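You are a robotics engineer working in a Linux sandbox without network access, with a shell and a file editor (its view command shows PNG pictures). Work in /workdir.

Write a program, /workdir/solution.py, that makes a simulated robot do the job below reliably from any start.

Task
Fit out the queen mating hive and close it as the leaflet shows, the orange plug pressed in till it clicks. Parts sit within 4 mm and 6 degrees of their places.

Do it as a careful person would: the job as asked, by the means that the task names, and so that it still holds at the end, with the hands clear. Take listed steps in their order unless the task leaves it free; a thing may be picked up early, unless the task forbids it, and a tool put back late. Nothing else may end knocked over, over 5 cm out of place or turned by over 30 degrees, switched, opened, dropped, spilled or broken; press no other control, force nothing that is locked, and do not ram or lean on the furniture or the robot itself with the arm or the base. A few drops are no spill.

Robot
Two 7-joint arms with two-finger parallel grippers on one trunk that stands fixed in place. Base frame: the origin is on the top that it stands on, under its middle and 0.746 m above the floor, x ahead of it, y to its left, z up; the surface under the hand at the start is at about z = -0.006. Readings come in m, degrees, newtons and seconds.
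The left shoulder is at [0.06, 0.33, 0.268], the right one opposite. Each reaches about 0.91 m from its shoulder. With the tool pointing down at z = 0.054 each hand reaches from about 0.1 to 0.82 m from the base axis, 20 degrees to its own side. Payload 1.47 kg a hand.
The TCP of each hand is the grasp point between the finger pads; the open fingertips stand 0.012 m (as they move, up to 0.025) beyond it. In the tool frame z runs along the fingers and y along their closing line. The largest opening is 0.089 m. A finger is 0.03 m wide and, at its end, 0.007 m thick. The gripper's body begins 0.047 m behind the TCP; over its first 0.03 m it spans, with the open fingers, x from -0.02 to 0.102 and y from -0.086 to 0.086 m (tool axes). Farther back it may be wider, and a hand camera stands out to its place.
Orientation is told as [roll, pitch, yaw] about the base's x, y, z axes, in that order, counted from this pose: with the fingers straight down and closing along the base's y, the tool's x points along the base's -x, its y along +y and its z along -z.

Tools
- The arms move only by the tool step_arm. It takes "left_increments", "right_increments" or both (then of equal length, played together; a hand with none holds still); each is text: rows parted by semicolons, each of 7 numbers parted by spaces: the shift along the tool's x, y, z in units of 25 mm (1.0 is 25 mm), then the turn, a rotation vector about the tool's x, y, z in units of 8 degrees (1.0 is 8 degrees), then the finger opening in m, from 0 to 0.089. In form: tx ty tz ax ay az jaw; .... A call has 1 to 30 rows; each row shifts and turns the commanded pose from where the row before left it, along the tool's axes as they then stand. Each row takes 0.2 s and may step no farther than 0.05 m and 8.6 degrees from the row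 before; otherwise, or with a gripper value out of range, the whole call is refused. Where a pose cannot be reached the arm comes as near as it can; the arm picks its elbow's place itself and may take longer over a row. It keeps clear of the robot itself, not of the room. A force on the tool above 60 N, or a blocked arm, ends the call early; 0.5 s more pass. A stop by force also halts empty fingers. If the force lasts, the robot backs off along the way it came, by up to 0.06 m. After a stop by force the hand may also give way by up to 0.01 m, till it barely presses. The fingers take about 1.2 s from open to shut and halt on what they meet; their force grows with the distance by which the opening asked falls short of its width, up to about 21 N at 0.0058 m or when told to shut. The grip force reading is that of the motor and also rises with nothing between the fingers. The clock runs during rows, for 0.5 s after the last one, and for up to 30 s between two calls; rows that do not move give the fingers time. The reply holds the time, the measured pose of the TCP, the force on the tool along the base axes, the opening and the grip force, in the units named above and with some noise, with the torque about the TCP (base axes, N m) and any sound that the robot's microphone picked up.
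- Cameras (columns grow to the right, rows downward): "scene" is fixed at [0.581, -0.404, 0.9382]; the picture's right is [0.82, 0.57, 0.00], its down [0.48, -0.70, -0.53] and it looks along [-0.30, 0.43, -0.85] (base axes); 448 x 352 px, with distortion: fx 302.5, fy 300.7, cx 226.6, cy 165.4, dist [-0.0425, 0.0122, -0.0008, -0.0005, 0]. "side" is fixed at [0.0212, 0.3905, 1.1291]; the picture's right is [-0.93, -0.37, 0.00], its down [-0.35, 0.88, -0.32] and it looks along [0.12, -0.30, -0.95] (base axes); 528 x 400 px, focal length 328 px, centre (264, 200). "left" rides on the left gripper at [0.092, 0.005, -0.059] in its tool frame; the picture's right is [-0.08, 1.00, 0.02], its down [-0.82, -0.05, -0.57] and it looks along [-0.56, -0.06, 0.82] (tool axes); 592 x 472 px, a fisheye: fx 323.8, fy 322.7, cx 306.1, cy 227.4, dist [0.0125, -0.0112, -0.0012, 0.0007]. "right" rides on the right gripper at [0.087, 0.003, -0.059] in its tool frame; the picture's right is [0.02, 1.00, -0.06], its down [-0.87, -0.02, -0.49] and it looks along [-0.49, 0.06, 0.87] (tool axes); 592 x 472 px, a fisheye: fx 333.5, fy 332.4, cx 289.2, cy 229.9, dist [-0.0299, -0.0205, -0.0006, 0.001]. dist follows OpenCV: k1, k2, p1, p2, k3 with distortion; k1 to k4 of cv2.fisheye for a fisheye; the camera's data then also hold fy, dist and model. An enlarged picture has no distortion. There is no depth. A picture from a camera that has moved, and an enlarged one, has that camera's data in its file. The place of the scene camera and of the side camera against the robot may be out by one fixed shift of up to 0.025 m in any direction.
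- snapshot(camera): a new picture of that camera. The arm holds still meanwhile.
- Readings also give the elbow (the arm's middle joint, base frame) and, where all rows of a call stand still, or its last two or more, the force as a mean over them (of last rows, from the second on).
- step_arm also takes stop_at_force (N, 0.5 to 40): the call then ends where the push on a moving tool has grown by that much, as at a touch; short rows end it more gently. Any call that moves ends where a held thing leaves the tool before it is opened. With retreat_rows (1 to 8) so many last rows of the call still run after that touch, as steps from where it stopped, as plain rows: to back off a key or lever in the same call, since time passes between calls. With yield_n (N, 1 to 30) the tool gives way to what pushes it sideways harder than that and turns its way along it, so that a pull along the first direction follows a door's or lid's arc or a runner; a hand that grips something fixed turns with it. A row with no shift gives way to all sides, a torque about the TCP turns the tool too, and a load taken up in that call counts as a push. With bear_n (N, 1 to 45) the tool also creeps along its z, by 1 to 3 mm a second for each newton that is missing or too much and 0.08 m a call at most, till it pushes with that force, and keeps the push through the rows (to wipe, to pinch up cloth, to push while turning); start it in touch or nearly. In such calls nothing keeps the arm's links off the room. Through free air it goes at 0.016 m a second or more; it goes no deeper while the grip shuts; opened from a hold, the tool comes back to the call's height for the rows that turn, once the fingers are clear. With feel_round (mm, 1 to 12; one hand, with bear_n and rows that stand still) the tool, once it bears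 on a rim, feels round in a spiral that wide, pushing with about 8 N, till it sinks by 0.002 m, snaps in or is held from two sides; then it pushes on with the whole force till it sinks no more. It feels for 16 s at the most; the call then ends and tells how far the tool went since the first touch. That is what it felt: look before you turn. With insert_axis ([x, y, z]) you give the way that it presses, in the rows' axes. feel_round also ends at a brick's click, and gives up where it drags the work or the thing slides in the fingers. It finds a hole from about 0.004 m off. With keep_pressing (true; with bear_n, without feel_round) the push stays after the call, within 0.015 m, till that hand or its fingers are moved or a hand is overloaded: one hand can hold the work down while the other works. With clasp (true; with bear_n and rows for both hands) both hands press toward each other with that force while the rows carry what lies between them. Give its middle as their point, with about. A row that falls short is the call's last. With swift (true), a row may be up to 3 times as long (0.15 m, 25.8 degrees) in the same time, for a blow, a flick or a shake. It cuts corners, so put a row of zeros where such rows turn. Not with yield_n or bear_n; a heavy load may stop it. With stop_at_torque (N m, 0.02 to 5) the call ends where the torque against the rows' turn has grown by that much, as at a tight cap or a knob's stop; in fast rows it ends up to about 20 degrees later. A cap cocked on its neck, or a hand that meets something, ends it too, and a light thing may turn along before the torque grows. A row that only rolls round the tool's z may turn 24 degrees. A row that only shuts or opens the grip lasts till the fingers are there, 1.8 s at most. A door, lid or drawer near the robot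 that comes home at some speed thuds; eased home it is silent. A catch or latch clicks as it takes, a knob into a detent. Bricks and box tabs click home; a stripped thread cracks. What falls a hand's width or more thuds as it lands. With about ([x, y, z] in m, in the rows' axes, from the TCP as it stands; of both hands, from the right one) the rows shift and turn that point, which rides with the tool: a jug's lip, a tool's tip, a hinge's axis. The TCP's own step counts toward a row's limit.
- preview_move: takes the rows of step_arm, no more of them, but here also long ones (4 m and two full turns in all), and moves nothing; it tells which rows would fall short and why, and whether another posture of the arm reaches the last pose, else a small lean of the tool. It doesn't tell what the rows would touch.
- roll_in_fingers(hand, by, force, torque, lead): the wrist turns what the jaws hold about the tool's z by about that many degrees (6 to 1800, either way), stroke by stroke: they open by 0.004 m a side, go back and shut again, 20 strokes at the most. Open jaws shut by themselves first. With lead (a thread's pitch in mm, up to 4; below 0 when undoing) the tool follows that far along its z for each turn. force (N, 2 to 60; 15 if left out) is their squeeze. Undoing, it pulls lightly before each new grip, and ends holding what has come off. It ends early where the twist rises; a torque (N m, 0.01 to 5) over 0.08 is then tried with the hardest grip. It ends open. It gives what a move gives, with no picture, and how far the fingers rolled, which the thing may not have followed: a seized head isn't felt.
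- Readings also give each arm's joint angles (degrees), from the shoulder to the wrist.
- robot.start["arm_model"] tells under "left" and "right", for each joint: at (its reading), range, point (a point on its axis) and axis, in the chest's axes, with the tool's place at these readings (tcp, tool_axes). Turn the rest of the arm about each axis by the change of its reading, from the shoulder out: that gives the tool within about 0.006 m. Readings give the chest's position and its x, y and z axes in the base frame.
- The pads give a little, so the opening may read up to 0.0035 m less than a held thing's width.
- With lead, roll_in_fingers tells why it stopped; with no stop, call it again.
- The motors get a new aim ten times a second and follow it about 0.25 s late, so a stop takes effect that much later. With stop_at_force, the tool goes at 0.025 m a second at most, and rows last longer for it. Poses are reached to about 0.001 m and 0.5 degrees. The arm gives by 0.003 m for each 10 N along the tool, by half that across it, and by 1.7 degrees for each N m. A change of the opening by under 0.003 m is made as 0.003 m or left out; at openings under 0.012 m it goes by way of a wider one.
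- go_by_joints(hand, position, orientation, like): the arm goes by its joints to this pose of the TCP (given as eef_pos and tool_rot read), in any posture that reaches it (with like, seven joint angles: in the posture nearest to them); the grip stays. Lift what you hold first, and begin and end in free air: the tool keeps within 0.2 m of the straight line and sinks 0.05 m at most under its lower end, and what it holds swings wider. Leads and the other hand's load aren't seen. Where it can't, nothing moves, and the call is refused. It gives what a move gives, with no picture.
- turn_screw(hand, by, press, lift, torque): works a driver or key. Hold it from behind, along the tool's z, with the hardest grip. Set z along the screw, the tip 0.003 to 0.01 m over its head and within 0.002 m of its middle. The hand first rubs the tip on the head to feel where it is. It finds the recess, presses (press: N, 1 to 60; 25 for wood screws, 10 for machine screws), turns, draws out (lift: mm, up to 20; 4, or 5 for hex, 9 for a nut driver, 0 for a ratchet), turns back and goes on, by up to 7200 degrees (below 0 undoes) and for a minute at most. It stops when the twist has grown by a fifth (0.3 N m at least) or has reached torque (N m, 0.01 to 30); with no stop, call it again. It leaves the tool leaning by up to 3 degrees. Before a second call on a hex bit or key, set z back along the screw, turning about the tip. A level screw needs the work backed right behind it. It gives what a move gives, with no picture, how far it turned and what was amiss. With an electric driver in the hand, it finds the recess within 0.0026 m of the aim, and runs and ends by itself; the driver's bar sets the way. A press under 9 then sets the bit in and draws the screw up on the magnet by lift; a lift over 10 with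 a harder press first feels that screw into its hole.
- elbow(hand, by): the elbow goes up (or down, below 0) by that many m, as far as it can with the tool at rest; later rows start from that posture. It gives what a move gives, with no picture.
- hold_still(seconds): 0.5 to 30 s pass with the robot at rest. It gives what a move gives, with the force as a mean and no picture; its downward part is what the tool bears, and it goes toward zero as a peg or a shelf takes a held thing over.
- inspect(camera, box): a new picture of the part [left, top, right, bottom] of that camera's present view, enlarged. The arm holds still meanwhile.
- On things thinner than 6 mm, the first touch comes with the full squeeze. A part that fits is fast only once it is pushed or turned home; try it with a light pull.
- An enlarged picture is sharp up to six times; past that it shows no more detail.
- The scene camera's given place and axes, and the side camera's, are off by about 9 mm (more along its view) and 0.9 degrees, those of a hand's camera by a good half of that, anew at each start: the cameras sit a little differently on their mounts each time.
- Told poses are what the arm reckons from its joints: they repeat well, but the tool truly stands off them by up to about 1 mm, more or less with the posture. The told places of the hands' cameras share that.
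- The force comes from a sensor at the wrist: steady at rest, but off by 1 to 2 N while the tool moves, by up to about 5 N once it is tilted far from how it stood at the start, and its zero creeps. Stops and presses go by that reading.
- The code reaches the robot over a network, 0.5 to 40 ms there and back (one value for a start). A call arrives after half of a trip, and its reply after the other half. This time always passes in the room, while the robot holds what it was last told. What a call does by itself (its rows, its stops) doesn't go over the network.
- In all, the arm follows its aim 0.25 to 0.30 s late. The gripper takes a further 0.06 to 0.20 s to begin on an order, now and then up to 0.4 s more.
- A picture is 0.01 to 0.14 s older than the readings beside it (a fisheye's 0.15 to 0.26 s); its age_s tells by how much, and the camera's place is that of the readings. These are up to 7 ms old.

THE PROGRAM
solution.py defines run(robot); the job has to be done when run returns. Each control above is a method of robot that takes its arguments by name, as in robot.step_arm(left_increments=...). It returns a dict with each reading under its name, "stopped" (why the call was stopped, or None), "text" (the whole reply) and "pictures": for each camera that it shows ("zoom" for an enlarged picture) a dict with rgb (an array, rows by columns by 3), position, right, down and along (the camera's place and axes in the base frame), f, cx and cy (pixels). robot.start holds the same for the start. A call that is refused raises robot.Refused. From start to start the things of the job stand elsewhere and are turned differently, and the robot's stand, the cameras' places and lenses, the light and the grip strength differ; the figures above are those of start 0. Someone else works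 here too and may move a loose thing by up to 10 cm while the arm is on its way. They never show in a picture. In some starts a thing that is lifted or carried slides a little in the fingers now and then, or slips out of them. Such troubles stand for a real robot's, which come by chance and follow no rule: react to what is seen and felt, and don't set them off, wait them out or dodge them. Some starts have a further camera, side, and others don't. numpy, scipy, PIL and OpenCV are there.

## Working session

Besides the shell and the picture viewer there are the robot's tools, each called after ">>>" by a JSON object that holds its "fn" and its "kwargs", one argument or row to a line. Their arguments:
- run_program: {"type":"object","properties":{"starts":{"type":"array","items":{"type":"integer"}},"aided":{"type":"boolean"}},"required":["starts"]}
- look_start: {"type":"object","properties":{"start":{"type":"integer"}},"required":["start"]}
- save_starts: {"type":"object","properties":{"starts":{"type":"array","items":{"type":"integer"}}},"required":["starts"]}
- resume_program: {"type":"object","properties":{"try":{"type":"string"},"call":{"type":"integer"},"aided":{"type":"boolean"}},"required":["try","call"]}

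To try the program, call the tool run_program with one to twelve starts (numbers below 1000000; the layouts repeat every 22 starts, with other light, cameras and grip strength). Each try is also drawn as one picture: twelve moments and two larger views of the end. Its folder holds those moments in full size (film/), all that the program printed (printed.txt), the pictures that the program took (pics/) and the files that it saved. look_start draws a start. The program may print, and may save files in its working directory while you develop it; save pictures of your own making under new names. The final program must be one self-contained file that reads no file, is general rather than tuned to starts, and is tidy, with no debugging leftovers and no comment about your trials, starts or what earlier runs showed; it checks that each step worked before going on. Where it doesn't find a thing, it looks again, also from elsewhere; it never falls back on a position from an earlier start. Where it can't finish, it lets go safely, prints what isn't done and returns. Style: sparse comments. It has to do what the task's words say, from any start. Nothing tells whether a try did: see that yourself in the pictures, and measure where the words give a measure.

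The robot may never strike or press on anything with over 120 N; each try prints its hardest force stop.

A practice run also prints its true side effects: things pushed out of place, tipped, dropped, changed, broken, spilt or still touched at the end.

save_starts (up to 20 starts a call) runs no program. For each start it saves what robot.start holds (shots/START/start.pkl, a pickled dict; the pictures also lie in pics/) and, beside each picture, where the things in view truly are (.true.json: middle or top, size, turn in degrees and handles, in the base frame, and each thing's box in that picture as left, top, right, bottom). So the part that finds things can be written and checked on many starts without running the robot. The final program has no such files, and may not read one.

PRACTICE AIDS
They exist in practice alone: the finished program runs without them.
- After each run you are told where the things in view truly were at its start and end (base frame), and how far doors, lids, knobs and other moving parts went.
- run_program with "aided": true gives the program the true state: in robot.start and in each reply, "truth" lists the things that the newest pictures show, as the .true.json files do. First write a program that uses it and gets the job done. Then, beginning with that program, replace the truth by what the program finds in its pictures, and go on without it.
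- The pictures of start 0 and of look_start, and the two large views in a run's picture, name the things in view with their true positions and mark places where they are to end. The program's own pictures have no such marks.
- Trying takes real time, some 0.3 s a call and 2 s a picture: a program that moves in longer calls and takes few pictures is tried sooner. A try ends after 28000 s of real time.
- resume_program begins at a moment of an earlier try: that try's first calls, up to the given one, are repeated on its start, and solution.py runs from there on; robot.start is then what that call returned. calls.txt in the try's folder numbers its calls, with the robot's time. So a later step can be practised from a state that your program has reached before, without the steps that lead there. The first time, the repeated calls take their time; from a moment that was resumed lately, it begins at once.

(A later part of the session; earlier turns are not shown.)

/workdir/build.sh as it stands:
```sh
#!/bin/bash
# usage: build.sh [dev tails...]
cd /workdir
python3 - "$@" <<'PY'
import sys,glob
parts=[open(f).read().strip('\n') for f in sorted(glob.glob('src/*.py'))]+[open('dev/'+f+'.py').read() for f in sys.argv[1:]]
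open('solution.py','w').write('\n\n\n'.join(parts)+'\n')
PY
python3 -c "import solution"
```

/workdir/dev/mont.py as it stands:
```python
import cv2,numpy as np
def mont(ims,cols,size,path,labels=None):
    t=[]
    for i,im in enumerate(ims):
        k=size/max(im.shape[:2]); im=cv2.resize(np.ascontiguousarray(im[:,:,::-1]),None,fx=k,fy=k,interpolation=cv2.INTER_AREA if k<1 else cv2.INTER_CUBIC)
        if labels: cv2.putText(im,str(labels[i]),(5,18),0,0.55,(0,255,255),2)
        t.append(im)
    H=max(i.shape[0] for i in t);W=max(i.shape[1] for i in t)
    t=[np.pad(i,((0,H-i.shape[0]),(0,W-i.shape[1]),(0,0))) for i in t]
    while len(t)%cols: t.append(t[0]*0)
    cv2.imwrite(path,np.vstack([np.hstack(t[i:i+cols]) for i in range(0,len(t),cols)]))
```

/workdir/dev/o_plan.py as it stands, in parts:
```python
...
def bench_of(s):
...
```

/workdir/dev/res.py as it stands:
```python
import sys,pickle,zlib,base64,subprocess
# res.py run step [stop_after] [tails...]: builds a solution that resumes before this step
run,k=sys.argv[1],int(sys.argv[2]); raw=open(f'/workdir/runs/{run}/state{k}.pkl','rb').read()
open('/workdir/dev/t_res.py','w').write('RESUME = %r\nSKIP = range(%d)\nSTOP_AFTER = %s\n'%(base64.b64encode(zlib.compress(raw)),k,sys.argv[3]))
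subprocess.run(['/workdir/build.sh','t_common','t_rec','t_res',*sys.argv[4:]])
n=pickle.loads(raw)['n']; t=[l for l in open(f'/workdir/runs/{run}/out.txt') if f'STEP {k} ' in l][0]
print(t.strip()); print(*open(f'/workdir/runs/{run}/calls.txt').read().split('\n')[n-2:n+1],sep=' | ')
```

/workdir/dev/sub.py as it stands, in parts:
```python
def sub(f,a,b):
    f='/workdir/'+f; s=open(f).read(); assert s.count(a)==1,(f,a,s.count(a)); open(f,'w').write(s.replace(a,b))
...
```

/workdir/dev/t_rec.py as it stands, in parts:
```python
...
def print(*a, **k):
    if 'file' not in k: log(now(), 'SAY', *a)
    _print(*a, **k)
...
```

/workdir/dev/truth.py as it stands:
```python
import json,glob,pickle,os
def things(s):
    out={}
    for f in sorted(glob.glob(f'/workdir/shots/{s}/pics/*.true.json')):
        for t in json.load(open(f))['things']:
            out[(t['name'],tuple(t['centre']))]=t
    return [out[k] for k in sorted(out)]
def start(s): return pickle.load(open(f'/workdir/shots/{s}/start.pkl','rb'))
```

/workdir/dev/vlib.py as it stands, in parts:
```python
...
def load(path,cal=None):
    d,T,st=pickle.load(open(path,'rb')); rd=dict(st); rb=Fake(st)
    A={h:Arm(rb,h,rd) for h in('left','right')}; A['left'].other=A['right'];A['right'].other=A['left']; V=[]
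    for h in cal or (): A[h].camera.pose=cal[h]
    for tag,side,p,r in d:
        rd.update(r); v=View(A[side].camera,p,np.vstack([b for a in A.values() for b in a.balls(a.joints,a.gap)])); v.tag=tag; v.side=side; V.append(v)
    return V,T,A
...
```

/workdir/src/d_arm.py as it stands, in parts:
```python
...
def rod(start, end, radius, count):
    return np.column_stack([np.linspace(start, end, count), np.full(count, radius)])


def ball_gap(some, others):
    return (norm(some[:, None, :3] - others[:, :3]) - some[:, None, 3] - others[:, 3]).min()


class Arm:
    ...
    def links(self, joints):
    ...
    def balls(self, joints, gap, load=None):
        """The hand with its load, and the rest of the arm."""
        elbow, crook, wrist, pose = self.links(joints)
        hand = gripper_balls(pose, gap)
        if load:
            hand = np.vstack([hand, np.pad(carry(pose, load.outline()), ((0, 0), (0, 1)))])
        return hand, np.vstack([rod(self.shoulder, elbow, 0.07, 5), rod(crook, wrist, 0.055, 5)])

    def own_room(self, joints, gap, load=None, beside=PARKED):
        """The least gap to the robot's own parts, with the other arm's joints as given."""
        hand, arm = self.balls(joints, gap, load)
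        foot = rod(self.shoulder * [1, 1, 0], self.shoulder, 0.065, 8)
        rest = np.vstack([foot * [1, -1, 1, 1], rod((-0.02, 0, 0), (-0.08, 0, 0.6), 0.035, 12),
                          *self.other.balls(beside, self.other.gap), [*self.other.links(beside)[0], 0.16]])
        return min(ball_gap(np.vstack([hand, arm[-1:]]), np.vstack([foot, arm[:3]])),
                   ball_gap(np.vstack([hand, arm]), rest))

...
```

```bash
cd /workdir && cat src/c1_view.py src/c2_find.py
```

```text
# ---------------------------------------------------------------- pictures

def camera_pose(picture):
    pose = shift(*picture["position"])
    pose[:3, :3] = np.column_stack([picture["right"], picture["down"], picture["along"]])
    return squared(pose)


class Camera:
    """A hand's camera: where it is told to sit on the tool, and how far off that it truly sits."""

    def __init__(self, picture, tool):
        self.lens = {key: value for key, value in picture.items() if key != "rgb"}
        self.size = np.array(picture["rgb"].shape[1::-1])
        self.mount = inv(tool) @ camera_pose(picture)
        self.pose = np.eye(4)


def project(lens, points):
    if lens.get("model") == "fisheye":
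        radius = norm(points[..., :2]) + 1e-12
        angle = np.minimum(np.arctan2(radius, points[..., 2]), 1.4)
        gain = angle * np.polyval([*lens["dist"][::-1], 1], angle ** 2) / radius
    else:
        gain = 1 / np.maximum(points[..., 2], 0.005)
    focal = np.array([lens["f"], lens.get("fy", lens["f"])])
    return points[..., :2] * gain[..., None] * focal + [lens["cx"] - 0.5, lens["cy"] - 0.5]


class View:
    """A picture from a hand's camera; balls are the robot's parts that may be in the way."""

    def __init__(self, camera, picture, balls):
        self.camera, self.lens, self.told = camera, picture, camera_pose(picture)
        rgb = cv2.GaussianBlur(picture["rgb"].astype(np.float32), (0, 0), 0.7)
        self.tone = rgb + 1.5 * (rgb - rgb.mean(2, keepdims=True))
        self.sight = np.where(ndimage.minimum_filter(rgb.max(2), 7, mode="constant") > 4, 9, 0).astype(np.float32)
        centres = carry(inv(self.pose), balls[:, :3])
        angles = np.linspace(0, 2 * np.pi, 16)[:, None]
        for centre, radius in sorted(zip(centres, balls[:, 3] + 0.004), key=lambda ball: -norm(ball[0])):
            if centre[2] > 0 and norm(centre) > 1.2 * radius:
                across = unit(np.cross(centre, [0, 1, 0])) * radius / np.sqrt(1 - (radius / norm(centre)) ** 2)
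                ring = centre + np.cos(angles) * across + np.sin(angles) * np.cross(unit(centre), across)
                cv2.fillConvexPoly(self.sight, project(picture, ring).astype(np.int32), norm(centre) - radius)

    @property
    def pose(self):
        return self.told @ self.camera.pose

    @property
    def eye(self):
        return self.pose[:3, 3]

    def pixels(self, points):
        return project(self.lens, carry(inv(self.pose), points)).astype(np.float32)

    def shows(self, points, pixels):
        columns, rows = np.moveaxis(np.clip(pixels, 0, np.array(self.sight.shape[::-1]) - 1).astype(int), -1, 0)
        return self.sight[rows, columns] > norm(points - self.eye)

    def edges_near(self, thing, others, reach):
        """For each edge point in sight: its normal, the size of a pixel there, and the picture's edges beside it."""
        points, along = thing.edges(self.eye, others)
        pixels, normals = self.pixels(points), np.cross(unit(points - self.eye), along)
        keep = self.shows(points, pixels) & (norm(normals) > 0.3)
        if keep.sum() < 6:
            return None
        points, along, pixels, normals = points[keep], along[keep], pixels[keep], unit(normals[keep])
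        along = unit(self.pixels(points + MM * along) - pixels)
        across = along[:, ::-1] * [1, -1]
        size = MM / ((self.pixels(points + MM * normals) - pixels) * across).sum(1)
        count = int(min(reach / np.median(np.abs(size)), 80)) + 5
        steps = np.arange(-count - 0.5, count + 1)
        lines = [cv2.remap(self.tone, (pixels[:, None] + steps[:, None] * across[:, None] + side * along[:, None])
                           .astype(np.float32), None, cv2.INTER_LINEAR, borderMode=cv2.BORDER_REPLICATE)
                 for side in (-1.5, 0, 1.5)]
        light = lines[1].mean((1, 2))[:, None] + 30
        slope, aslant = norm(np.diff(sum(lines), axis=1)) / 3 / light, (lines[2] - lines[0])
        aslant = norm(aslant[:, 1:-2] + aslant[:, 2:-1]) / 6 / light
        before, here, after = slope[:, :-2], slope[:, 1:-1], slope[:, 2:]
        strength = np.maximum(here - 1.5 * aslant - 0.004, 0) * (here > before) * (here >= after)
        offsets = np.arange(1 - count, count) + (after - before) / np.maximum(4 * here - 2 * before - 2 * after, 1e-6)
        best = np.argsort(-strength, 1)[:, :3 + count // 6]
        strength, offsets = np.take_along_axis(strength, best, 1), np.take_along_axis(offsets, best, 1)
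        return points, normals, np.abs(size), offsets * size[:, None], strength / (strength + 0.025)
# ---------------------------------------------------------------- finding things

TABLE_AREA = (-0.06, -0.8), (0.8, 0.8)
ARM_SCATTER = np.diag([0.3, 0.3, 0.3, 0.08, 0.08, 0.08]) ** 2


def nudged(thing, frame, change):
    """The thing shifted (mm) and turned (degrees) in the frame's axes, and stretched (percent) along its own."""
    pose = frame @ shift(*change[:3] * MM) @ turn(*change[3:6]) @ inv(frame) @ thing.pose
    return Thing(thing.name, thing.shape, pose, thing.scale * (1 + change[6:] / 100))


def evidence(thing, frame, views, others, reach):
    """Per edge point: how a nudge moves it, the size of a pixel, and the offsets and strengths of nearby edges."""
    found = [edges for edges in (view.edges_near(thing, others, reach * MM) for view in views) if edges]
    if not found:
        return None
    points, normals, size = (np.concatenate([edges[i] for edges in found]) for i in range(3))
    most = max(edges[3].shape[1] for edges in found)
    offsets, strength = (np.vstack([np.pad(edges[i], ((0, 0), (0, most - edges[i].shape[1]))) for edges in found])
                         for i in (3, 4))
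    push = normals @ frame[:3, :3]
    moves = np.hstack([push, np.radians(np.cross(carry(inv(frame), points) / MM, push)),
                       thing.local(points) * (normals @ thing.pose[:3, :3]) / 100])
    return moves, size / MM, offsets / MM, strength


def best_nudge(moves, size, offsets, strength, spread, reach):
    """A random search for the nudge that lays most points on edges."""
    random = np.random.default_rng(0)
    some = random.permutation(len(moves))[:400]
    slack = np.maximum(size[some], reach / 12)
    step = np.median(slack) / 2
    grid = np.arange(-reach, reach + step, step)
    table = (strength[some, :, None] * np.exp(-0.5 * ((offsets[some, :, None] - grid) / slack[:, None, None]) ** 2))
    table = table.max(1)
    trials = np.vstack([0 * spread, random.uniform(-1, 1, (1000, 9)) * spread])
    for _ in range(7):
        cells = np.clip(np.rint((trials @ moves[some].T + reach) / step).astype(int), 0, len(grid) - 1)
        best = trials[np.argsort(-table[np.arange(len(some)), cells].sum(1))[:20]]
        noise = random.normal(size=(400, 9)) * random.choice([0, 0.1, 0.1, 0.4], (400, 9))
        trials = np.vstack([best, np.clip(np.repeat(best, 20, 0) + noise * spread, -spread, spread)])
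    return best[0]


def support(moves, match, weight):
    """How well the edges bear the thing out, on the whole and on its weakest side: 0 to 1."""
    weight = weight / weight.sum()
    moves = moves / (np.sqrt(weight @ moves ** 2) + 1e-6)
    mean, floor = weight @ match, 0.1 * np.eye(9)
    weakest = linalg.eigvalsh(moves.T * weight * match @ moves + mean * floor, moves.T * weight @ moves + floor)[0]
    return (mean + weakest) / 2 * len(match) / (len(match) + 15)


def fit(thing, views, spread, others=(), frame=None):
    """Lays the thing on its edges in the views; spread is the largest nudge that it may need."""
    frame = shift(*thing.middle) if frame is None else frame
    spread = np.pad(spread, (0, 9 - len(spread))) + 1e-4
    radius = norm(thing.outline() - frame[:3, 3]).mean() / MM
    reach = spread[:3].max() + radius * (np.radians(spread[3:6].max()) + spread[6:].max() / 200)
    total = np.zeros(9)
    for stage in range(3):
        found = evidence(thing, frame, views, others, reach)
        if found is None:
            return thing.put(thing.pose)
        moves, size, offsets, strength = found
        change = best_nudge(*found, spread, reach) if stage == 0 else np.zeros(9)
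        noise = np.hypot(0.6 * size, 0.3)
        for slack in np.linspace(reach / 12, 0, 6):
            misses = offsets - (moves @ change)[:, None]
            match = strength * np.exp(-0.5 * (misses / np.hypot(noise, slack)[:, None]) ** 2)
            miss, match = np.take_along_axis(misses, match.argmax(1)[:, None], 1)[:, 0], match.max(1)
            weighted = moves.T * match / (10 * (noise ** 2 + slack ** 2))
            sureness = weighted @ moves + np.diag(4 / spread ** 2)
            change = change + np.linalg.solve(sureness, weighted @ miss - 4 * (total + change) / spread ** 2)
        thing, frame, total = nudged(thing, frame, change), frame @ shift(*change[:3] * MM), total + change
        reach = min(reach, 4)
    thing.score, thing.sureness = support(moves, match, 1 / size), sureness
    return thing


class Plan:
    """The views laid on level planes and merged, over a patch of the table."""

    def __init__(self, views, low, high, cell):
        self.views, self.cell, self.levels = views, cell, {}
        self.grid = np.stack(np.meshgrid(*(np.arange(a, b, cell) for a, b in zip(low[:2], high[:2])), [0]), -1)[:, :, 0]

    def merged(self, height, feature):
        total, weights = 0, 0.1
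        for view in self.views:
            points = self.grid + height * UP
            pixels, steep = view.pixels(points), unit(view.eye - points)[..., 2]
            blur = 0.5 * self.cell * view.lens["f"] / max(view.eye[2] - height, 0.1)
            tone = cv2.remap(cv2.GaussianBlur(view.tone, (0, 0), blur), pixels, None, cv2.INTER_LINEAR)
            weight = (view.shows(points, pixels) * steep ** 4)[..., None]
            total, weights = total + weight * feature(tone), weights + weight
        return (total / weights).astype(np.float32)

    def edges(self, height):
        """The edges at this height, each as the cosine and sine of twice its direction."""
        def directions(tone):
            dy, dx = np.gradient(tone, axis=(0, 1)) / (tone.mean(2, keepdims=True) + 30)
            double = np.stack([(dy ** 2 - dx ** 2).sum(2), -2 * (dx * dy).sum(2)], -1)
            return double / (norm(double)[..., None] + 0.05 ** 2)

        level = round(height / self.cell)
        if level not in self.levels:
            self.levels[level] = self.merged(level * self.cell, directions)
        return self.levels[level]

    def guesses(self, thing, turns):
        """Poses of the thing, slid and turned to where its top edges match, the best first."""
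        points, along = thing.edges(thing.middle + [0.001, 0.002, 30])
        points, along = points - thing.middle * [1, 1, 0], along[:, 0] + 1j * along[:, 1]
        layers, left = [], np.abs(along) > 0.9
        while len(layers) < 3 and left.sum() > 0.08 * len(points):
            near = np.abs(points[:, 2] - points[left, 2][::5, None]) < 2 * self.cell
            layers.append(near[(near & left).sum(1).argmax()] & left)
            left = left & ~layers[-1]
        half = int(norm(points[:, :2]).max() / self.cell) + 2
        angles = np.arange(*turns, min(15, 110 / half))
        best, best_angle = np.zeros((2, *self.grid.shape[:2]), np.float32)
        for angle in angles:
            spots = np.rint(carry(turn(z=angle), points) / self.cell).astype(int) + half
            double, response = (along * np.exp(1j * np.radians(angle))) ** 2, 0
            for layer in layers:
                mask = np.zeros((2 * half + 1, 2 * half + 1, 2), np.float32)
                mask[spots[layer, 1], spots[layer, 0]] = np.column_stack([double.real, double.imag])[layer]
                edges = np.pad(self.edges(np.median(points[layer, 2])), ((half, half), (half, half), (0, 0)))
                response = response + cv2.matchTemplate(edges, mask, cv2.TM_CCORR)
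            best_angle[response > best], best = angle, np.maximum(best, response)
        peaks = np.argwhere((best == ndimage.maximum_filter(best, 7)) & (best > 0))
        for row, column in sorted(peaks, key=lambda peak: -best[tuple(peak)])[:300]:
            yield shift(*self.grid[row, column]) @ turn(z=best_angle[row, column]) @ shift(*-thing.middle[:2]) @ thing.pose


def overlap(one, other, depth):
    """Whether two things would be in the same place."""
    return any(a.distance(b.world(b.shape.creases[::4, :3])).min() < -depth or a.distance(b.middle) < 0
               for a, b in ((one, other), (other, one)))


def search(plan, thing, others, spread=(5, 5, 1, 0, 0, 5), turns=(-90, 90), count=6, allowed=None):
    """Fitted guesses, the best first; by default only such as are clear of the other things."""
    def clear(guess):
        return not any(overlap(guess, other, 2 * plan.cell) for other in others)

    looks = Thing(thing.name, FULL_STAND, thing.pose) if thing.shape is STAND else thing
    found = []
    for guess in itertools.islice(filter(allowed or clear, map(thing.put, plan.guesses(looks, turns))), count):
        views = sorted((view for view in plan.views if view.shows(guess.middle, view.pixels(guess.middle))),
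                       key=lambda view: norm(view.eye - guess.middle))
        found.append(fit(guess, views[:4], spread, others))
    return sorted(found, key=lambda thing: -thing.score)


def colour(views, points):
    """The mean shares of red, green and blue at these points."""
    seen = [np.ones((1, 3))]
    for view in views:
        pixels = view.pixels(points)
        seen.append(cv2.remap(view.lens["rgb"], pixels[None], None, cv2.INTER_LINEAR)[0][view.shows(points, pixels)])
    return np.vstack(seen).sum(0) / np.vstack(seen).sum()


def orangeness(views, thing):
    """Further evidence for a plug: the colour of its head."""
    head = list(itertools.product((-5, 5), (-5, 5), (33, 40)))
    return colour(views, thing.world(head)) @ [1, -1, 0] if thing.shape is PLUG else 0


def find_box(views):
    plan = Plan(views, *TABLE_AREA, 0.005)
    found = [box for scale in (0.96, 1.01, 1.06)
             for box in search(plan, Thing("box", BOX, shift(z=-0.005), scale), [], (8, 8, 8, 0, 0, 4, 3, 3), count=3)]
    rim = [(x, y, 124) for x in np.linspace(-115, 115, 20) for y in (-70.5, 70.5)]
    box = max(found, key=lambda box: box.score + colour(views, box.world(rim)) @ [-1, 0, 1])
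    return Thing("box", BOX, box.pose, box.scale[:2].mean())


def calibrate(box, views):
    """Finds the box's place and size, and how the cameras truly sit, so that all views of it agree."""
    cameras = list(dict.fromkeys(view.camera for view in views))
    for spread in ((25, 25, 35, 1.5, 1.5, 3), (10, 10, 14, 1.5, 1.5, 2), (3, 3, 4, 1, 1, 1)):
        ways = [[fit(way, [view], spread, frame=way.at(z=110)) for view in views]
                for way in (box, box.put(box.pose @ turn(z=180)))]
        way = int(np.argmax([sum(seen.score for seen in way) for way in ways]))
        start, scale = box.pose @ turn(z=180 * way), box.scale[0]
        sightings = [(view, inv(view.pose) @ seen.at(z=110),
                      np.linalg.inv(np.linalg.cholesky(np.linalg.inv(seen.sureness)[:6, :6] + ARM_SCATTER)))
                     for view, seen in zip(views, ways[way]) if seen.score > 0.3]

        def settle(values):
            for camera, change in zip(cameras, values[5:].reshape(-1, 6)):
                camera.pose = shift(*change[:3] * 6 * MM) @ turn(*change[3:] * 0.7)
            return Thing("box", BOX, start @ shift(*values[:3] * MM) @ turn(z=values[3]), scale + values[4] / 100)

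        def misses(values):
            trial, found = settle(values), [values[5:]]
            for view, seen, weight in sightings:
                miss = inv(view.pose @ shift(*seen[:3, 3] * (trial.scale / scale - 1)) @ seen) @ trial.at(z=110)
                found.append(weight @ [*miss[:3, 3] / MM, *rotvec(miss)])
            return np.concatenate(found)

        solved = optimize.least_squares(misses, np.zeros(5 + 6 * len(cameras)), loss="soft_l1", f_scale=2)
        box = settle(solved.x)
    return box
```

```bash
cd /workdir && cat dev/o.sh dev/mv.sh dev/o_plan.py; ls runs | tail -8; dev/o.sh 021_start20 | tail -30
```

```text
#!/bin/bash
# o.sh run [pattern to drop]
grep -v "${2:-found\|box  0.[3-9]}" /workdir/runs/$1/out.txt | sed 's/track //; s/  */ /g; s/-0\.0/0/g; s/\b0\./\./g' | cut -c1-${3:-130}
#!/bin/bash
# mv.sh run from to
awk -v a=$2 -v b=$3 '{n=substr($2,2)+0} n>=a && n<=b' /workdir/runs/$1/moves.txt | sed -E 's/(left|right) joints allow[^|]*//; s/ Tz [-0-9.]+//; s/step_arm/s/; s/hold_still/h/; s/stopped in row [0-9]+ .[a-z ]*.: the force on the tool changed[^|]*/TOUCH/; s/  */ /g' | cut -c1-${4:-120}
from vlib import *
import solution,builtins
from truth import things,start
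def bench_of(s):
    T=things(s); B=Bench(Fake(start(s))); B.things=[true_thing(t) for t in T if 'leaf' not in t['name']]
    B.box=[t for t in B.things if t.shape is BOX][0]; B.stand=[t for t in B.things if t.shape is STAND][0]
    B.table=Thing('table',TABLE,shift(z=B.box.pose[2,3])); B.furniture=[B.table]+[true_thing(t) for t in T if 'leaf' in t['name']]
    for t in B.things:
        if t.shape is not STAND: t.scale[:]=SC[s%22]
        if t.shape in(FRAME,EXCLUDER): t.host=B.stand
        elif t.shape is PLUG: t.pose=shift(*t.pose[:2,3],B.level+.011*t.scale[0])@turn(z=s*97)@turn(y=90)@shift(z=-.0225)
        else: t.pose[2,3]=B.level
    return B
STEPS=[(FEEDER,(75,0,12.8),180),(FLOAT,(75,28.2,15.8),90),(FLOAT,(75,-28.2,15.8),90),(EXCLUDER,(41,0,13),180)]+[(FRAME,(x,0,19),180) for x in FRAME_X]+[(LID,(76.2,0,118),180),(CROWN,(-34.7,0,118),180),(PLUG,(-34.7,0,106),30),(ROOF,(0,0,96),180)]
if __name__=='__main__':
  for s in [int(a) for a in sys.argv[1:]] or range(22):
    B=bench_of(s); out=[]; t0=time.time()
    for shape,p,step in STEPS:
        part=[t for t in B.things if t.shape is shape and t.host is not B.box][0]
        seats=[shift(*np.array(p)*B.box.scale*MM)@turn(z=a) for a in range(0,360,step)]
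        m=solution._plan(B,part,seats)
        out.append('%s%d/%d/%.1f'%(m.arm.side[0]+'*'*(m.host is B.table),round(lean(m.grip.pose@FINGERS_DOWN)),round(m.drop/MM),m.cost) if m else '-'+part.name.split()[-1]+'-')
        part.pose=B.box.pose@seats[0]; part.host=B.box
    builtins.print(s,[o for o in out if float(o.split("/")[2])>1.2 or "*" in o],'%.0fs'%(time.time()-t0))
016_start41
017_start36
017_start41
018_start4
019_start20
019_start9
020_start20
021_start20
 680 #487 PLAN lid right to box slant 15/15 drop 0 cost .3
 from [12 -10 2 114 -1 68 38] to [82 -4 2 127 -1 42 4] (row 1: the arm would meet the other arm; short by .029 m and 5.0 degrees; 
 from [14 -22 0 105 -0 97 38] to [82 -4 2 127 -1 42 4] (row 1: the arm would meet the other arm; short by .028 m and 6.0 degrees; 
 from [80 -22 2 105 0 97 4] to [82 -4 2 127 -1 42 4] (row 1: the arm would meet the other arm; short by .077 m and 5.0 degrees; no
 from [80 -22 2 105 1 97 3] to [82 -4 2 127 -1 42 4] (row 1: the arm would meet the other arm; short by .077 m and 4.0 degrees; no
 692 #501 SAY lid: the right arm has no clear way
 694 #503 PLAN lid right to box slant 15/15 drop 0 cost .3
 694 #503 SAY lid: the right arm has no clear way
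 697 #505 PLAN lid right to box slant 15/15 drop 0 cost .3
 from [80 -22 2 105 1 97 3] to [91 -1 -12 123 14 49 -54] (row 1: the arm would meet the other arm; short by .087 m and 16.0 degree
 from [80 -22 2 105 1 97 2] to [91 -1 -12 123 14 49 -54] (row 1: the arm would meet the other arm; short by .087 m and 16.0 degree
 from [81 -22 1 105 1 97 -55] to [91 -1 -12 123 14 49 -54] (row 1: the arm would meet the other arm; short by .069 m and 5.0 degre
 from [81 -22 1 105 1 97 -55] to [91 -1 -12 123 14 49 -54] (row 1: the arm would meet the other arm; short by .069 m and 5.0 degre
 703 #517 SAY lid: the right arm has no clear way
 704 #519 PLAN lid right to box slant 0/0 drop 0 cost .4
 704 #519 SAY lid: the right arm has no clear way
 707 #521 PLAN lid right to box slant 15/15 drop 0 cost .4
 from [81 -22 1 105 1 97 -55] to [95 7 -19 111 19 65 78] (row 1: the arm would meet the other arm; short by .043 m and 24.0 degree
 from [81 -22 1 105 1 97 -55] to [95 7 -19 111 19 65 78] (row 1: the arm would meet the other arm; short by .043 m and 24.0 degree
 from [77 -22 4 105 2 97 76] to [95 7 -19 111 19 65 78] (row 1: the arm would meet the other arm; short by .038 m and 3.0 degrees;
 from [77 -22 4 105 2 97 76] to [95 7 -19 111 19 65 78] (row 1: the arm would meet the other arm; short by .037 m and 3.0 degrees;
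 714 #533 SAY lid: the right arm has no clear way
 716 #535 PLAN lid right to box slant 15/15 drop 0 cost .5
 from [77 -22 4 105 2 97 76] to [107 -4 -23 127 -4 42 6] (row 1: the arm would meet the other arm; short by .04 m and 11.0 degrees
 from [77 -22 4 105 2 97 74] to [107 -4 -23 127 -4 42 6] (row 1: the arm would meet the other arm; short by .042 m and 12.0 degree
 from [80 -22 2 105 1 97 6] to [107 -4 -23 127 -4 42 6] (row 1: the arm would meet the other arm; short by .077 m and 5.0 degrees;
 from [80 -22 2 105 1 97 5] to [107 -4 -23 127 -4 42 6] (row 1: the arm would meet the other arm; short by .077 m and 5.0 degrees;
 722 #547 SAY lid: the right arm has no clear way
 724 #549 SAY Stopped: the lid could not be put in its place. Not done: lid, crown board, plug, roof.
 724 #549 END
```

```bash
cd /workdir && ./build.sh && cat > dev/o_meet.py <<'E'
from o_plan import *
B=bench_of(20); L,R=B.arms
import pickle
rec=pickle.load(open('/workdir/runs/019_start20/rec.pkl','rb'))
jl=np.array(rec['views'][-1]['rd']['left_joint angles']); builtins.print('left',jl)
for j in ([82,-4,2,127,-1,42,4],[91,-1,-12,123,14,49,-54],[95,7,-19,111,19,65,78],[107,-4,-23,127,-4,42,6],[81,6,2,111,0,63,0],[80,-22,2,105,0,97,4]):
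    j=np.array(j,float); e,c,w,p=R.links(j)
    hand,arm=R.balls(j,.06)
    foot=rod(L.shoulder*[1,1,0],L.shoulder,.065,8)
    oh,oa=L.balls(jl,.06)
    builtins.print(j,'wrist',w.round(3),'tcp',p[:3,3].round(3),'gaps foot %.3f %.3f upper %.3f %.3f'%(ball_gap(hand,foot),ball_gap(arm,foot),ball_gap(hand,oa),ball_gap(arm,oa)),'Lelbow',L.links(jl)[0].round(3))
E
cd dev && python3 o_meet.py; grep -n "left go_by\| l go_by" ../runs/021_start20/moves.txt | head -3
```

```text
1: 683 #488 l go_by_joints [282.3 645.2 424.4] [-0.2 -0.1 -0.1] gap 59.8 Tz -0.01  Traceback (most recent call last):
  File "/workdir/dev/o_meet.py", line 2, in <module>
    B=bench_of(20); L,R=B.arms
  File "/workdir/dev/o_plan.py", line 5, in bench_of
    T=things(s); B=Bench(Fake(start(s))); B.things=[true_thing(t) for t in T if 'leaf' not in t['name']]
                                                    ^^^^^^^^^^
NameError: name 'true_thing' is not defined
```

```bash
cd /workdir && grep -n "true_thing" dev/*.py | head -5; cat dev/vlib.py | head -50; cat dev/t_common.py | head -30; ls dev
```

```text
dev/o_hold.py:46:    things=[true_thing(t) for t in TT(k) if 'float' not in t['name'] and 'syrup' not in t['name']]; get=lambda n:[t for t in things if n in t.name]
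dev/o_plan.py:5:    T=things(s); B=Bench(Fake(start(s))); B.things=[true_thing(t) for t in T if 'leaf' not in t['name']]
dev/o_plan.py:7:    B.table=Thing('table',TABLE,shift(z=B.box.pose[2,3])); B.furniture=[B.table]+[true_thing(t) for t in T if 'leaf' in t['name']]
dev/t_common.py:9:def true_thing(t):
dev/t_pull.py:16:    box = true_thing([t for t in robot.start['truth'] if 'box' in t['name']][0])
import sys,pickle,time
sys.path[:0]=['/workdir','/workdir/dev']
from solution import *
from mont import mont
np.set_printoptions(suppress=True,linewidth=200,precision=2)
class Fake:
    def __init__(s,st): s.start=st
def load(path,cal=None):
    d,T,st=pickle.load(open(path,'rb')); rd=dict(st); rb=Fake(st)
    A={h:Arm(rb,h,rd) for h in('left','right')}; A['left'].other=A['right'];A['right'].other=A['left']; V=[]
    for h in cal or (): A[h].camera.pose=cal[h]
    for tag,side,p,r in d:
        rd.update(r); v=View(A[side].camera,p,np.vstack([b for a in A.values() for b in a.balls(a.joints,a.gap)])); v.tag=tag; v.side=side; V.append(v)
    return V,T,A
def draw(v,things,k=2,mask=True,crop=None):
    im=v.lens['rgb'].copy()
    if mask: m=v.sight<8; im[m]=im[m]*0.7+np.array([0,0,70])
    im=cv2.resize(im,None,fx=k,fy=k,interpolation=cv2.INTER_CUBIC)
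    for i,t in enumerate(things):
        p,_=t.edges(v.eye,[o for o in things if o is not t]); u=v.pixels(p); u=u[v.shows(p,u)]
        for q in u: cv2.circle(im,(int(round((q[0]+.5)*k-.5)),int(round((q[1]+.5)*k-.5))),1 if crop is not None else 2,[(255,0,255),(0,255,0),(0,0,255),(0,255,255)][i%4],-1)
    if crop is not None:
        u=v.pixels(crop.outline())*k; c=(u.min(0)+u.max(0))/2; w=int((u.max(0)-u.min(0)).max()*1.3)+20; im=cv2.getRectSubPix(im,(min(w,1400),)*2,(float(c[0]),float(c[1])))
    return im
LOGS={24:'/workdir/runs/014_start24/log.pkl',**{s:f'/workdir/runs/015_start{s}/log.pkl' for s in (22,25,27,30,31,34,36,37,41)}}
SC=np.array([1.0206,1.0551,0.9505,1.0853,0.9686,1.0369,1.0728,0.9429,1.0493,0.957,0.9522,1.0112,1.0135,1.0853,1.0499,0.9649,1.0653,1.0627,1.0389,1.0811,0.9895,1.0389])/1.0038
def edge_stats(pairs,sym=(0,1),reach=1.5,minn=150):
    import collections
    G=collections.defaultdict(list)
    for t,v,others in pairs:
        e=v.edges_near(t,others,reach*MM)
        if e is None: continue
        p,n,size,off,st=e; m=st*np.exp(-.5*(off/(reach*MM))**2); k=m.argmax(1); r=np.arange(len(k)); off=off[r,k]/MM; m=m[r,k]
        L=t.local(p); n=n@t.pose[:3,:3]; cr=t.shape.creases
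        from scipy.spatial import cKDTree
        d,j=cKDTree(cr[:,:3]).query(L)
        for i in np.where(d<1e-3)[0]:
            a=np.abs(cr[j[i],3:]); 
            if a.max()<.9999: continue
            a=a.argmax(); q=L[i].copy(); nn=n[i].copy()
            for b in sym:
                if q[b]<0: q[b]*=-1; nn[b]*=-1
            G[(a,*np.round(np.delete(q,a),1).tolist())].append((*np.delete(nn,a),off[i],m[i]))
    for k in sorted(G):
        g=np.array(G[k])
        if len(g)<minn: continue
        x=np.zeros(2)
        for it in range(8):
            w=g[:,3]/(1+((g[:,2]-g[:,:2]@x)/.4)**2); x=np.linalg.solve((g[:,:2].T*w)@g[:,:2]+np.eye(2)*w.sum()*.01,(g[:,:2].T*w)@g[:,2])
        print('xyz'[k[0]],k[1:],'n',len(g),'d',x,'str %.2f'%g[:,3].mean(),'res %.2f'%(1.5*np.median(np.abs(g[:,2]-g[:,:2]@x))))
import pickle, time
np.set_printoptions(suppress=True, linewidth=200, precision=2)
_out = [None]
def log(*a):
    if _out[0] is None: _out[0] = open('out.txt', 'w')
    print(*a, file=_out[0], flush=True)
SHAPES = {'blue hive box': BOX, 'comb frame': FRAME, 'cork float': FLOAT, 'crown board': CROWN, 'hive roof': ROOF, 'narrow feeder lid': LID,
          'orange queen cell plug': PLUG, 'plug block': BLOCK, 'white syrup feeder': FEEDER, 'wire queen excluder': EXCLUDER}
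def true_thing(t):
    size = np.array(t['size']) / MM
    pose = shift(*t['centre'][:2], t['foot_top_z'][0]) @ turn(z=t['yaw'])
    if t['name'] == 'frame stand': return Thing(t['name'], STAND, pose, size / [274, 154, 100])
    if t['name'] not in SHAPES:
        y = np.linspace(-size[1] / 2, size[1] / 2, 7)
        return Thing(t['name'], Shape([(-size[0] / 2, size[0] / 2, y[i], y[i + 1], 0, size[2] * (i + 1) / 6, WHITE) for i in range(6)]), pose)
    shape = SHAPES[t['name']]; nominal = shape.high.max(0) - shape.low.min(0); s = size.max() / nominal.max()
    if shape is BOX: pose = pose @ shift(y=0.015 * s)
    return Thing(t['name'], shape, pose, s)
cal.pkl
cal0.pkl
cal0.py
explib.py
m_box.py
m_parts.py
m_stand.py
meas.py
mont.py
mv.sh
o.sh
o1.py
o2.py
o_hold.py
o_meet.py
o_plan.py
o_plug.py
plotlay.py
r1.py
res.py
rlib.py
sub.py
t_common.py
t_len.py
t_pull.py
t_rec.py
t_res.py
t_twist.py
t_twist2.py
truth.py
v0.py
v1.py
v10.py
v11.py
v2.py
v3.py
v4.py
v5.py
v6.py
v7.py
v8.py
v9.py
vlib.py
```

```bash
cd /workdir && ./build.sh t_common t_rec && cd dev && python3 o_meet.py
```

```text
left [ 83.4 -70.5   1.2 163.5  -3.7  87.5  94.8]
[ 82.  -4.   2. 127.  -1.  42.   4.] wrist [0.1  0.03 0.44] tcp [0.11 0.17 0.22] gaps foot 0.038 0.229 upper 0.033 0.108 Lelbow [0.03 0.59 0.41]
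[ 91.  -1. -12. 123.  14.  49. -54.] wrist [0.13 0.04 0.45] tcp [0.12 0.16 0.22] gaps foot 0.029 0.226 upper 0.024 0.104 Lelbow [0.03 0.59 0.41]
[ 95.   7. -19. 111.  19.  65.  78.] wrist [0.15 0.09 0.46] tcp [0.12 0.17 0.22] gaps foot 0.058 0.207 upper 0.044 0.072 Lelbow [0.03 0.59 0.41]
[107.  -4. -23. 127.  -4.  42.   6.] wrist [0.1  0.03 0.44] tcp [0.12 0.17 0.22] gaps foot 0.039 0.229 upper 0.034 0.109 Lelbow [0.03 0.59 0.41]
[ 81.   6.   2. 111.   0.  63.   0.] wrist [0.11 0.09 0.47] tcp [0.12 0.17 0.22] gaps foot 0.020 0.197 upper -0.007 0.050 Lelbow [0.03 0.59 0.41]
[ 80. -22.   2. 105.   0.  97.   4.] wrist [ 0.09 -0.06  0.68] tcp [0.11 0.01 0.43] gaps foot 0.245 0.448 upper 0.080 0.258 Lelbow [0.03 0.59 0.41]
```

```bash
cd /workdir && cat dev/sub.py && python3 - <<'E'
import sys; sys.path.insert(0,'dev')
from sub import *
sub('src/d_arm.py','''        rest = np.vstack([foot * [1, -1, 1, 1], rod((-0.02, 0, 0), (-0.08, 0, 0.6), 0.035, 12),
                          *self.other.balls(beside, self.other.gap), [*self.other.links(beside)[0], 0.16]])
''','''        rest = np.vstack([foot * [1, -1, 1, 2.3], rod(self.other.shoulder, self.other.links(beside)[0], 0.15, 4),
                          *self.other.balls(beside, self.other.gap), rod((-0.02, 0, 0), (-0.08, 0, 0.6), 0.035, 12)])
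''')
E
./build.sh t_common t_rec && cd dev && timeout 570 python3 o_plan.py
```

```text
def sub(f,a,b):
    f='/workdir/'+f; s=open(f).read(); assert s.count(a)==1,(f,a,s.count(a)); open(f,'w').write(s.replace(a,b))
def between(f,a,b,new):
    f='/workdir/'+f; s=open(f).read(); assert s.count(a)==1,(f,a,s.count(a)); i=s.index(a); j=s.index(b,i+1) if b else len(s); open(f,'w').write(s[:i]+new+s[j:])
0 ['l30/0/1.5'] 3s
1 ['l*90/0/1.8'] 3s
2 ['l0/8/1.8', 'l*90/0/0.3'] 5s
3 ['r*90/0/5.1'] 27s
4 ['r*105/0/0.8'] 3s
5 ['l30/0/1.9'] 2s
6 ['l*90/0/1.9'] 4s
7 ['r0/10/2.0', 'l*90/0/0.2'] 3s
8 ['l*90/0/0.1'] 2s
9 ['r*120/0/1.0'] 3s
10 ['l30/0/1.8'] 3s
11 ['l30/0/1.6'] 2s
12 ['r*90/0/1.3'] 2s
13 ['l45/0/2.1', 'r*90/0/0.0'] 3s
14 ['l*90/0/0.2'] 3s
15 ['l30/0/1.8'] 2s
16 ['l30/0/2.5'] 3s
17 ['l30/0/2.8'] 2s
18 ['l*90/0/0.2'] 3s
19 ['r*105/0/2.0'] 3s
20 ['l*60/0/2.8'] 10s
21 ['l*90/0/0.2'] 3s
```

```bash
cd /workdir && python3 dev/res.py 019_start20 8 99 t_len
```

```text
680 #487 STEP 8 lid
486 679.6 s hold_still | 487 679.6 s inspect | 488 681.7 s go_by_joints
```

>>> {"fn": "resume_program", "kwargs": {
  "try": "019_start20",
  "call": 487,
  "aided": true
}}

```text
start 20: the program ran to its end; ended at 1425 s after 464 calls; force stops 0; side effects: hive plug on the floor; picture: runs/022_start20/film.png
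truly, at the start (base frame, m): blue hive box middle [0.334, 0.289, 0.052], turned -98.0 degrees; comb frame middle [0.421, -0.03, 0.054], turned 95.0 degrees; comb frame middle [0.425, -0.077, 0.054], turned 95.0 degrees; comb frame middle [0.429, -0.125, 0.054], turned 89.0 degrees; comb frame middle [0.433, -0.173, 0.054], turned 78.0 degrees; wire queen excluder middle [0.418, 0.015, 0.051], turned -85.0 degrees; white syrup feeder middle [0.286, -0.23, 0.041], turned 4.0 degrees; cork float middle [0.53, 0.167, 0.038], turned 81.0 degrees; cork float middle [0.27, -0.054, 0.038], turned -151.0 degrees; crown board middle [0.174, 0.698, 0.005], turned -115.0 degrees; narrow feeder lid middle [0.122, 0.166, 0.005], turned -55.0 degrees; hive roof middle [0.544, 0.637, 0.031], turned 31.0 degrees; orange queen cell plug middle [0.541, 0.319, 0.002], turned 70.0 degrees; plug block middle [0.279, 0.475, 0.01], turned -76.0 degrees; frame stand middle [0.425, -0.077, 0.042], turned -85.0 degrees; leaflet middle [0.674, 0.189, 0.131], turned -92.0 degrees
truly, at the end (base frame, m): blue hive box middle [0.333, 0.286, 0.052], turned -98.0 degrees; wire queen excluder middle [0.343, 0.243, 0.054], turned -98.0 degrees; crown board middle [0.353, 0.319, 0.122], turned -98.0 degrees; narrow feeder lid middle [0.338, 0.209, 0.122], turned -98.0 degrees; hive roof middle [0.544, 0.637, 0.031], turned 31.0 degrees; orange queen cell plug middle [0.484, -0.585, -0.741], turned 42.0 degrees; plug block middle [0.279, 0.475, 0.01], turned -76.0 degrees
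plug: the plug is not where it was
plug: the plug is nowhere to be seen
plug: the plug is nowhere to be seen
plug: the plug is nowhere to be seen
plug: the plug is nowhere to be seen
Stopped: the plug could not be put in its place. Not done: plug, roof.
```

```bash
cd /workdir && dev/o.sh 022_start20 | head -50
```

```text
 680 #487 STEP 8 lid
 680 #487 PLAN lid left to box slant 15/15 drop 0 cost .7
 684 #490 0 lid .53 d [0 -.1 -.5] [.0 0 .1] err [.1 1.1 -.2] y-.4 t0/0 
 687 #493 1 lid .45 d [-.9 -.2 .1] [.0 0 0] err [-.8 .8 -.1] y-.4 t0/0 
 703 #505 2 lid held .36 d [-.7 0 .4] [-.2 -.3 -.2] err [.6 .7 -.1] y0.0 t1/0 
 707 #509 4 lid held .47 d [0 0 0] [-.2 .0 -.1] err [.2 1.4 -.4] y0 t0/0 
 715 #515 7 lid .54 d [.3 -.7 -.4] [.3 -.1 -.2] err [-.5 .8 -.5] y-.1 t0/0 
 715 #515 STEP 9 crown board
 715 #515 PLAN crown board left to box slant 0/0 drop 0 cost .1
 720 #519 8 crown board .53 d [.9 -2.4 -.4] [0 .0 .0] err [-.3 -.8 -.2] y0.1 t0/0 
 723 #522 9 crown board .43 d [-.1 .3 .2] [0 .0 0] err [-.4 -.4 .0] y0.1 t0/0 
 742 #537 10 crown board held .41 d [-.3 .1 .4] [0 .2 .3] err [-1.0 -.3 -.3] y0.0 t0/0 
 746 #541 12 crown board held .39 d [-.3 -.1 .4] [0 .1 .0] err [-.2 -.1 -.7] y0.0 t0/0 
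 760 #554 15 crown board .50 d [.4 .9 -.5] [.0 .1 .0] err [-.3 .3 -.6] y0 t0/0 
 760 #554 STEP 10 plug
 760 #554 PLAN plug right to table slant 25/25 drop 0 cost 2.6
 772 #561 16 plug .32 d [-.3 -1.5 -.1] [.0 .0 1.2] err [-.8 .2 -.5] y10.0 t90/91 
 774 #564 17 plug .31 d [-.1 .1 -.2] [.0 .0 .0] err [-.9 .3 -.8] y9.4 t90/91 
 809 #586 PLAN plug right to box slant 60/30 drop 0 cost 1.5
 816 #589 18 plug .03 d [-.1 -2.1 0] [.0 .0 -.2] err [-234.1 32.9 742.5] y36.7 t90/75 NOT SEEN
 816 #589 SAY plug: the plug is not where it was
 from [-47 -51 4 135 21 108 -105] to [-106 -80 13 165 44 122 -126] 
 from [-55 -51 3 135 20 108 -123] to [-106 -80 13 165 44 122 -126] 
 from [-56 -51 4 135 20 108 -124] to [-106 -80 13 165 44 122 -126] 
 from [-52 -15 -2 100 -1 95 -2] to [-55 -69 -3 128 -4 101 2] 
 977 #692 SAY plug: the plug is nowhere to be seen
1124 #776 SAY plug: the plug is nowhere to be seen
1274 #863 SAY plug: the plug is nowhere to be seen
1422 #949 SAY plug: the plug is nowhere to be seen
1425 #951 SAY Stopped: the plug could not be put in its place. Not done: plug, roof.
1425 #951 END
```

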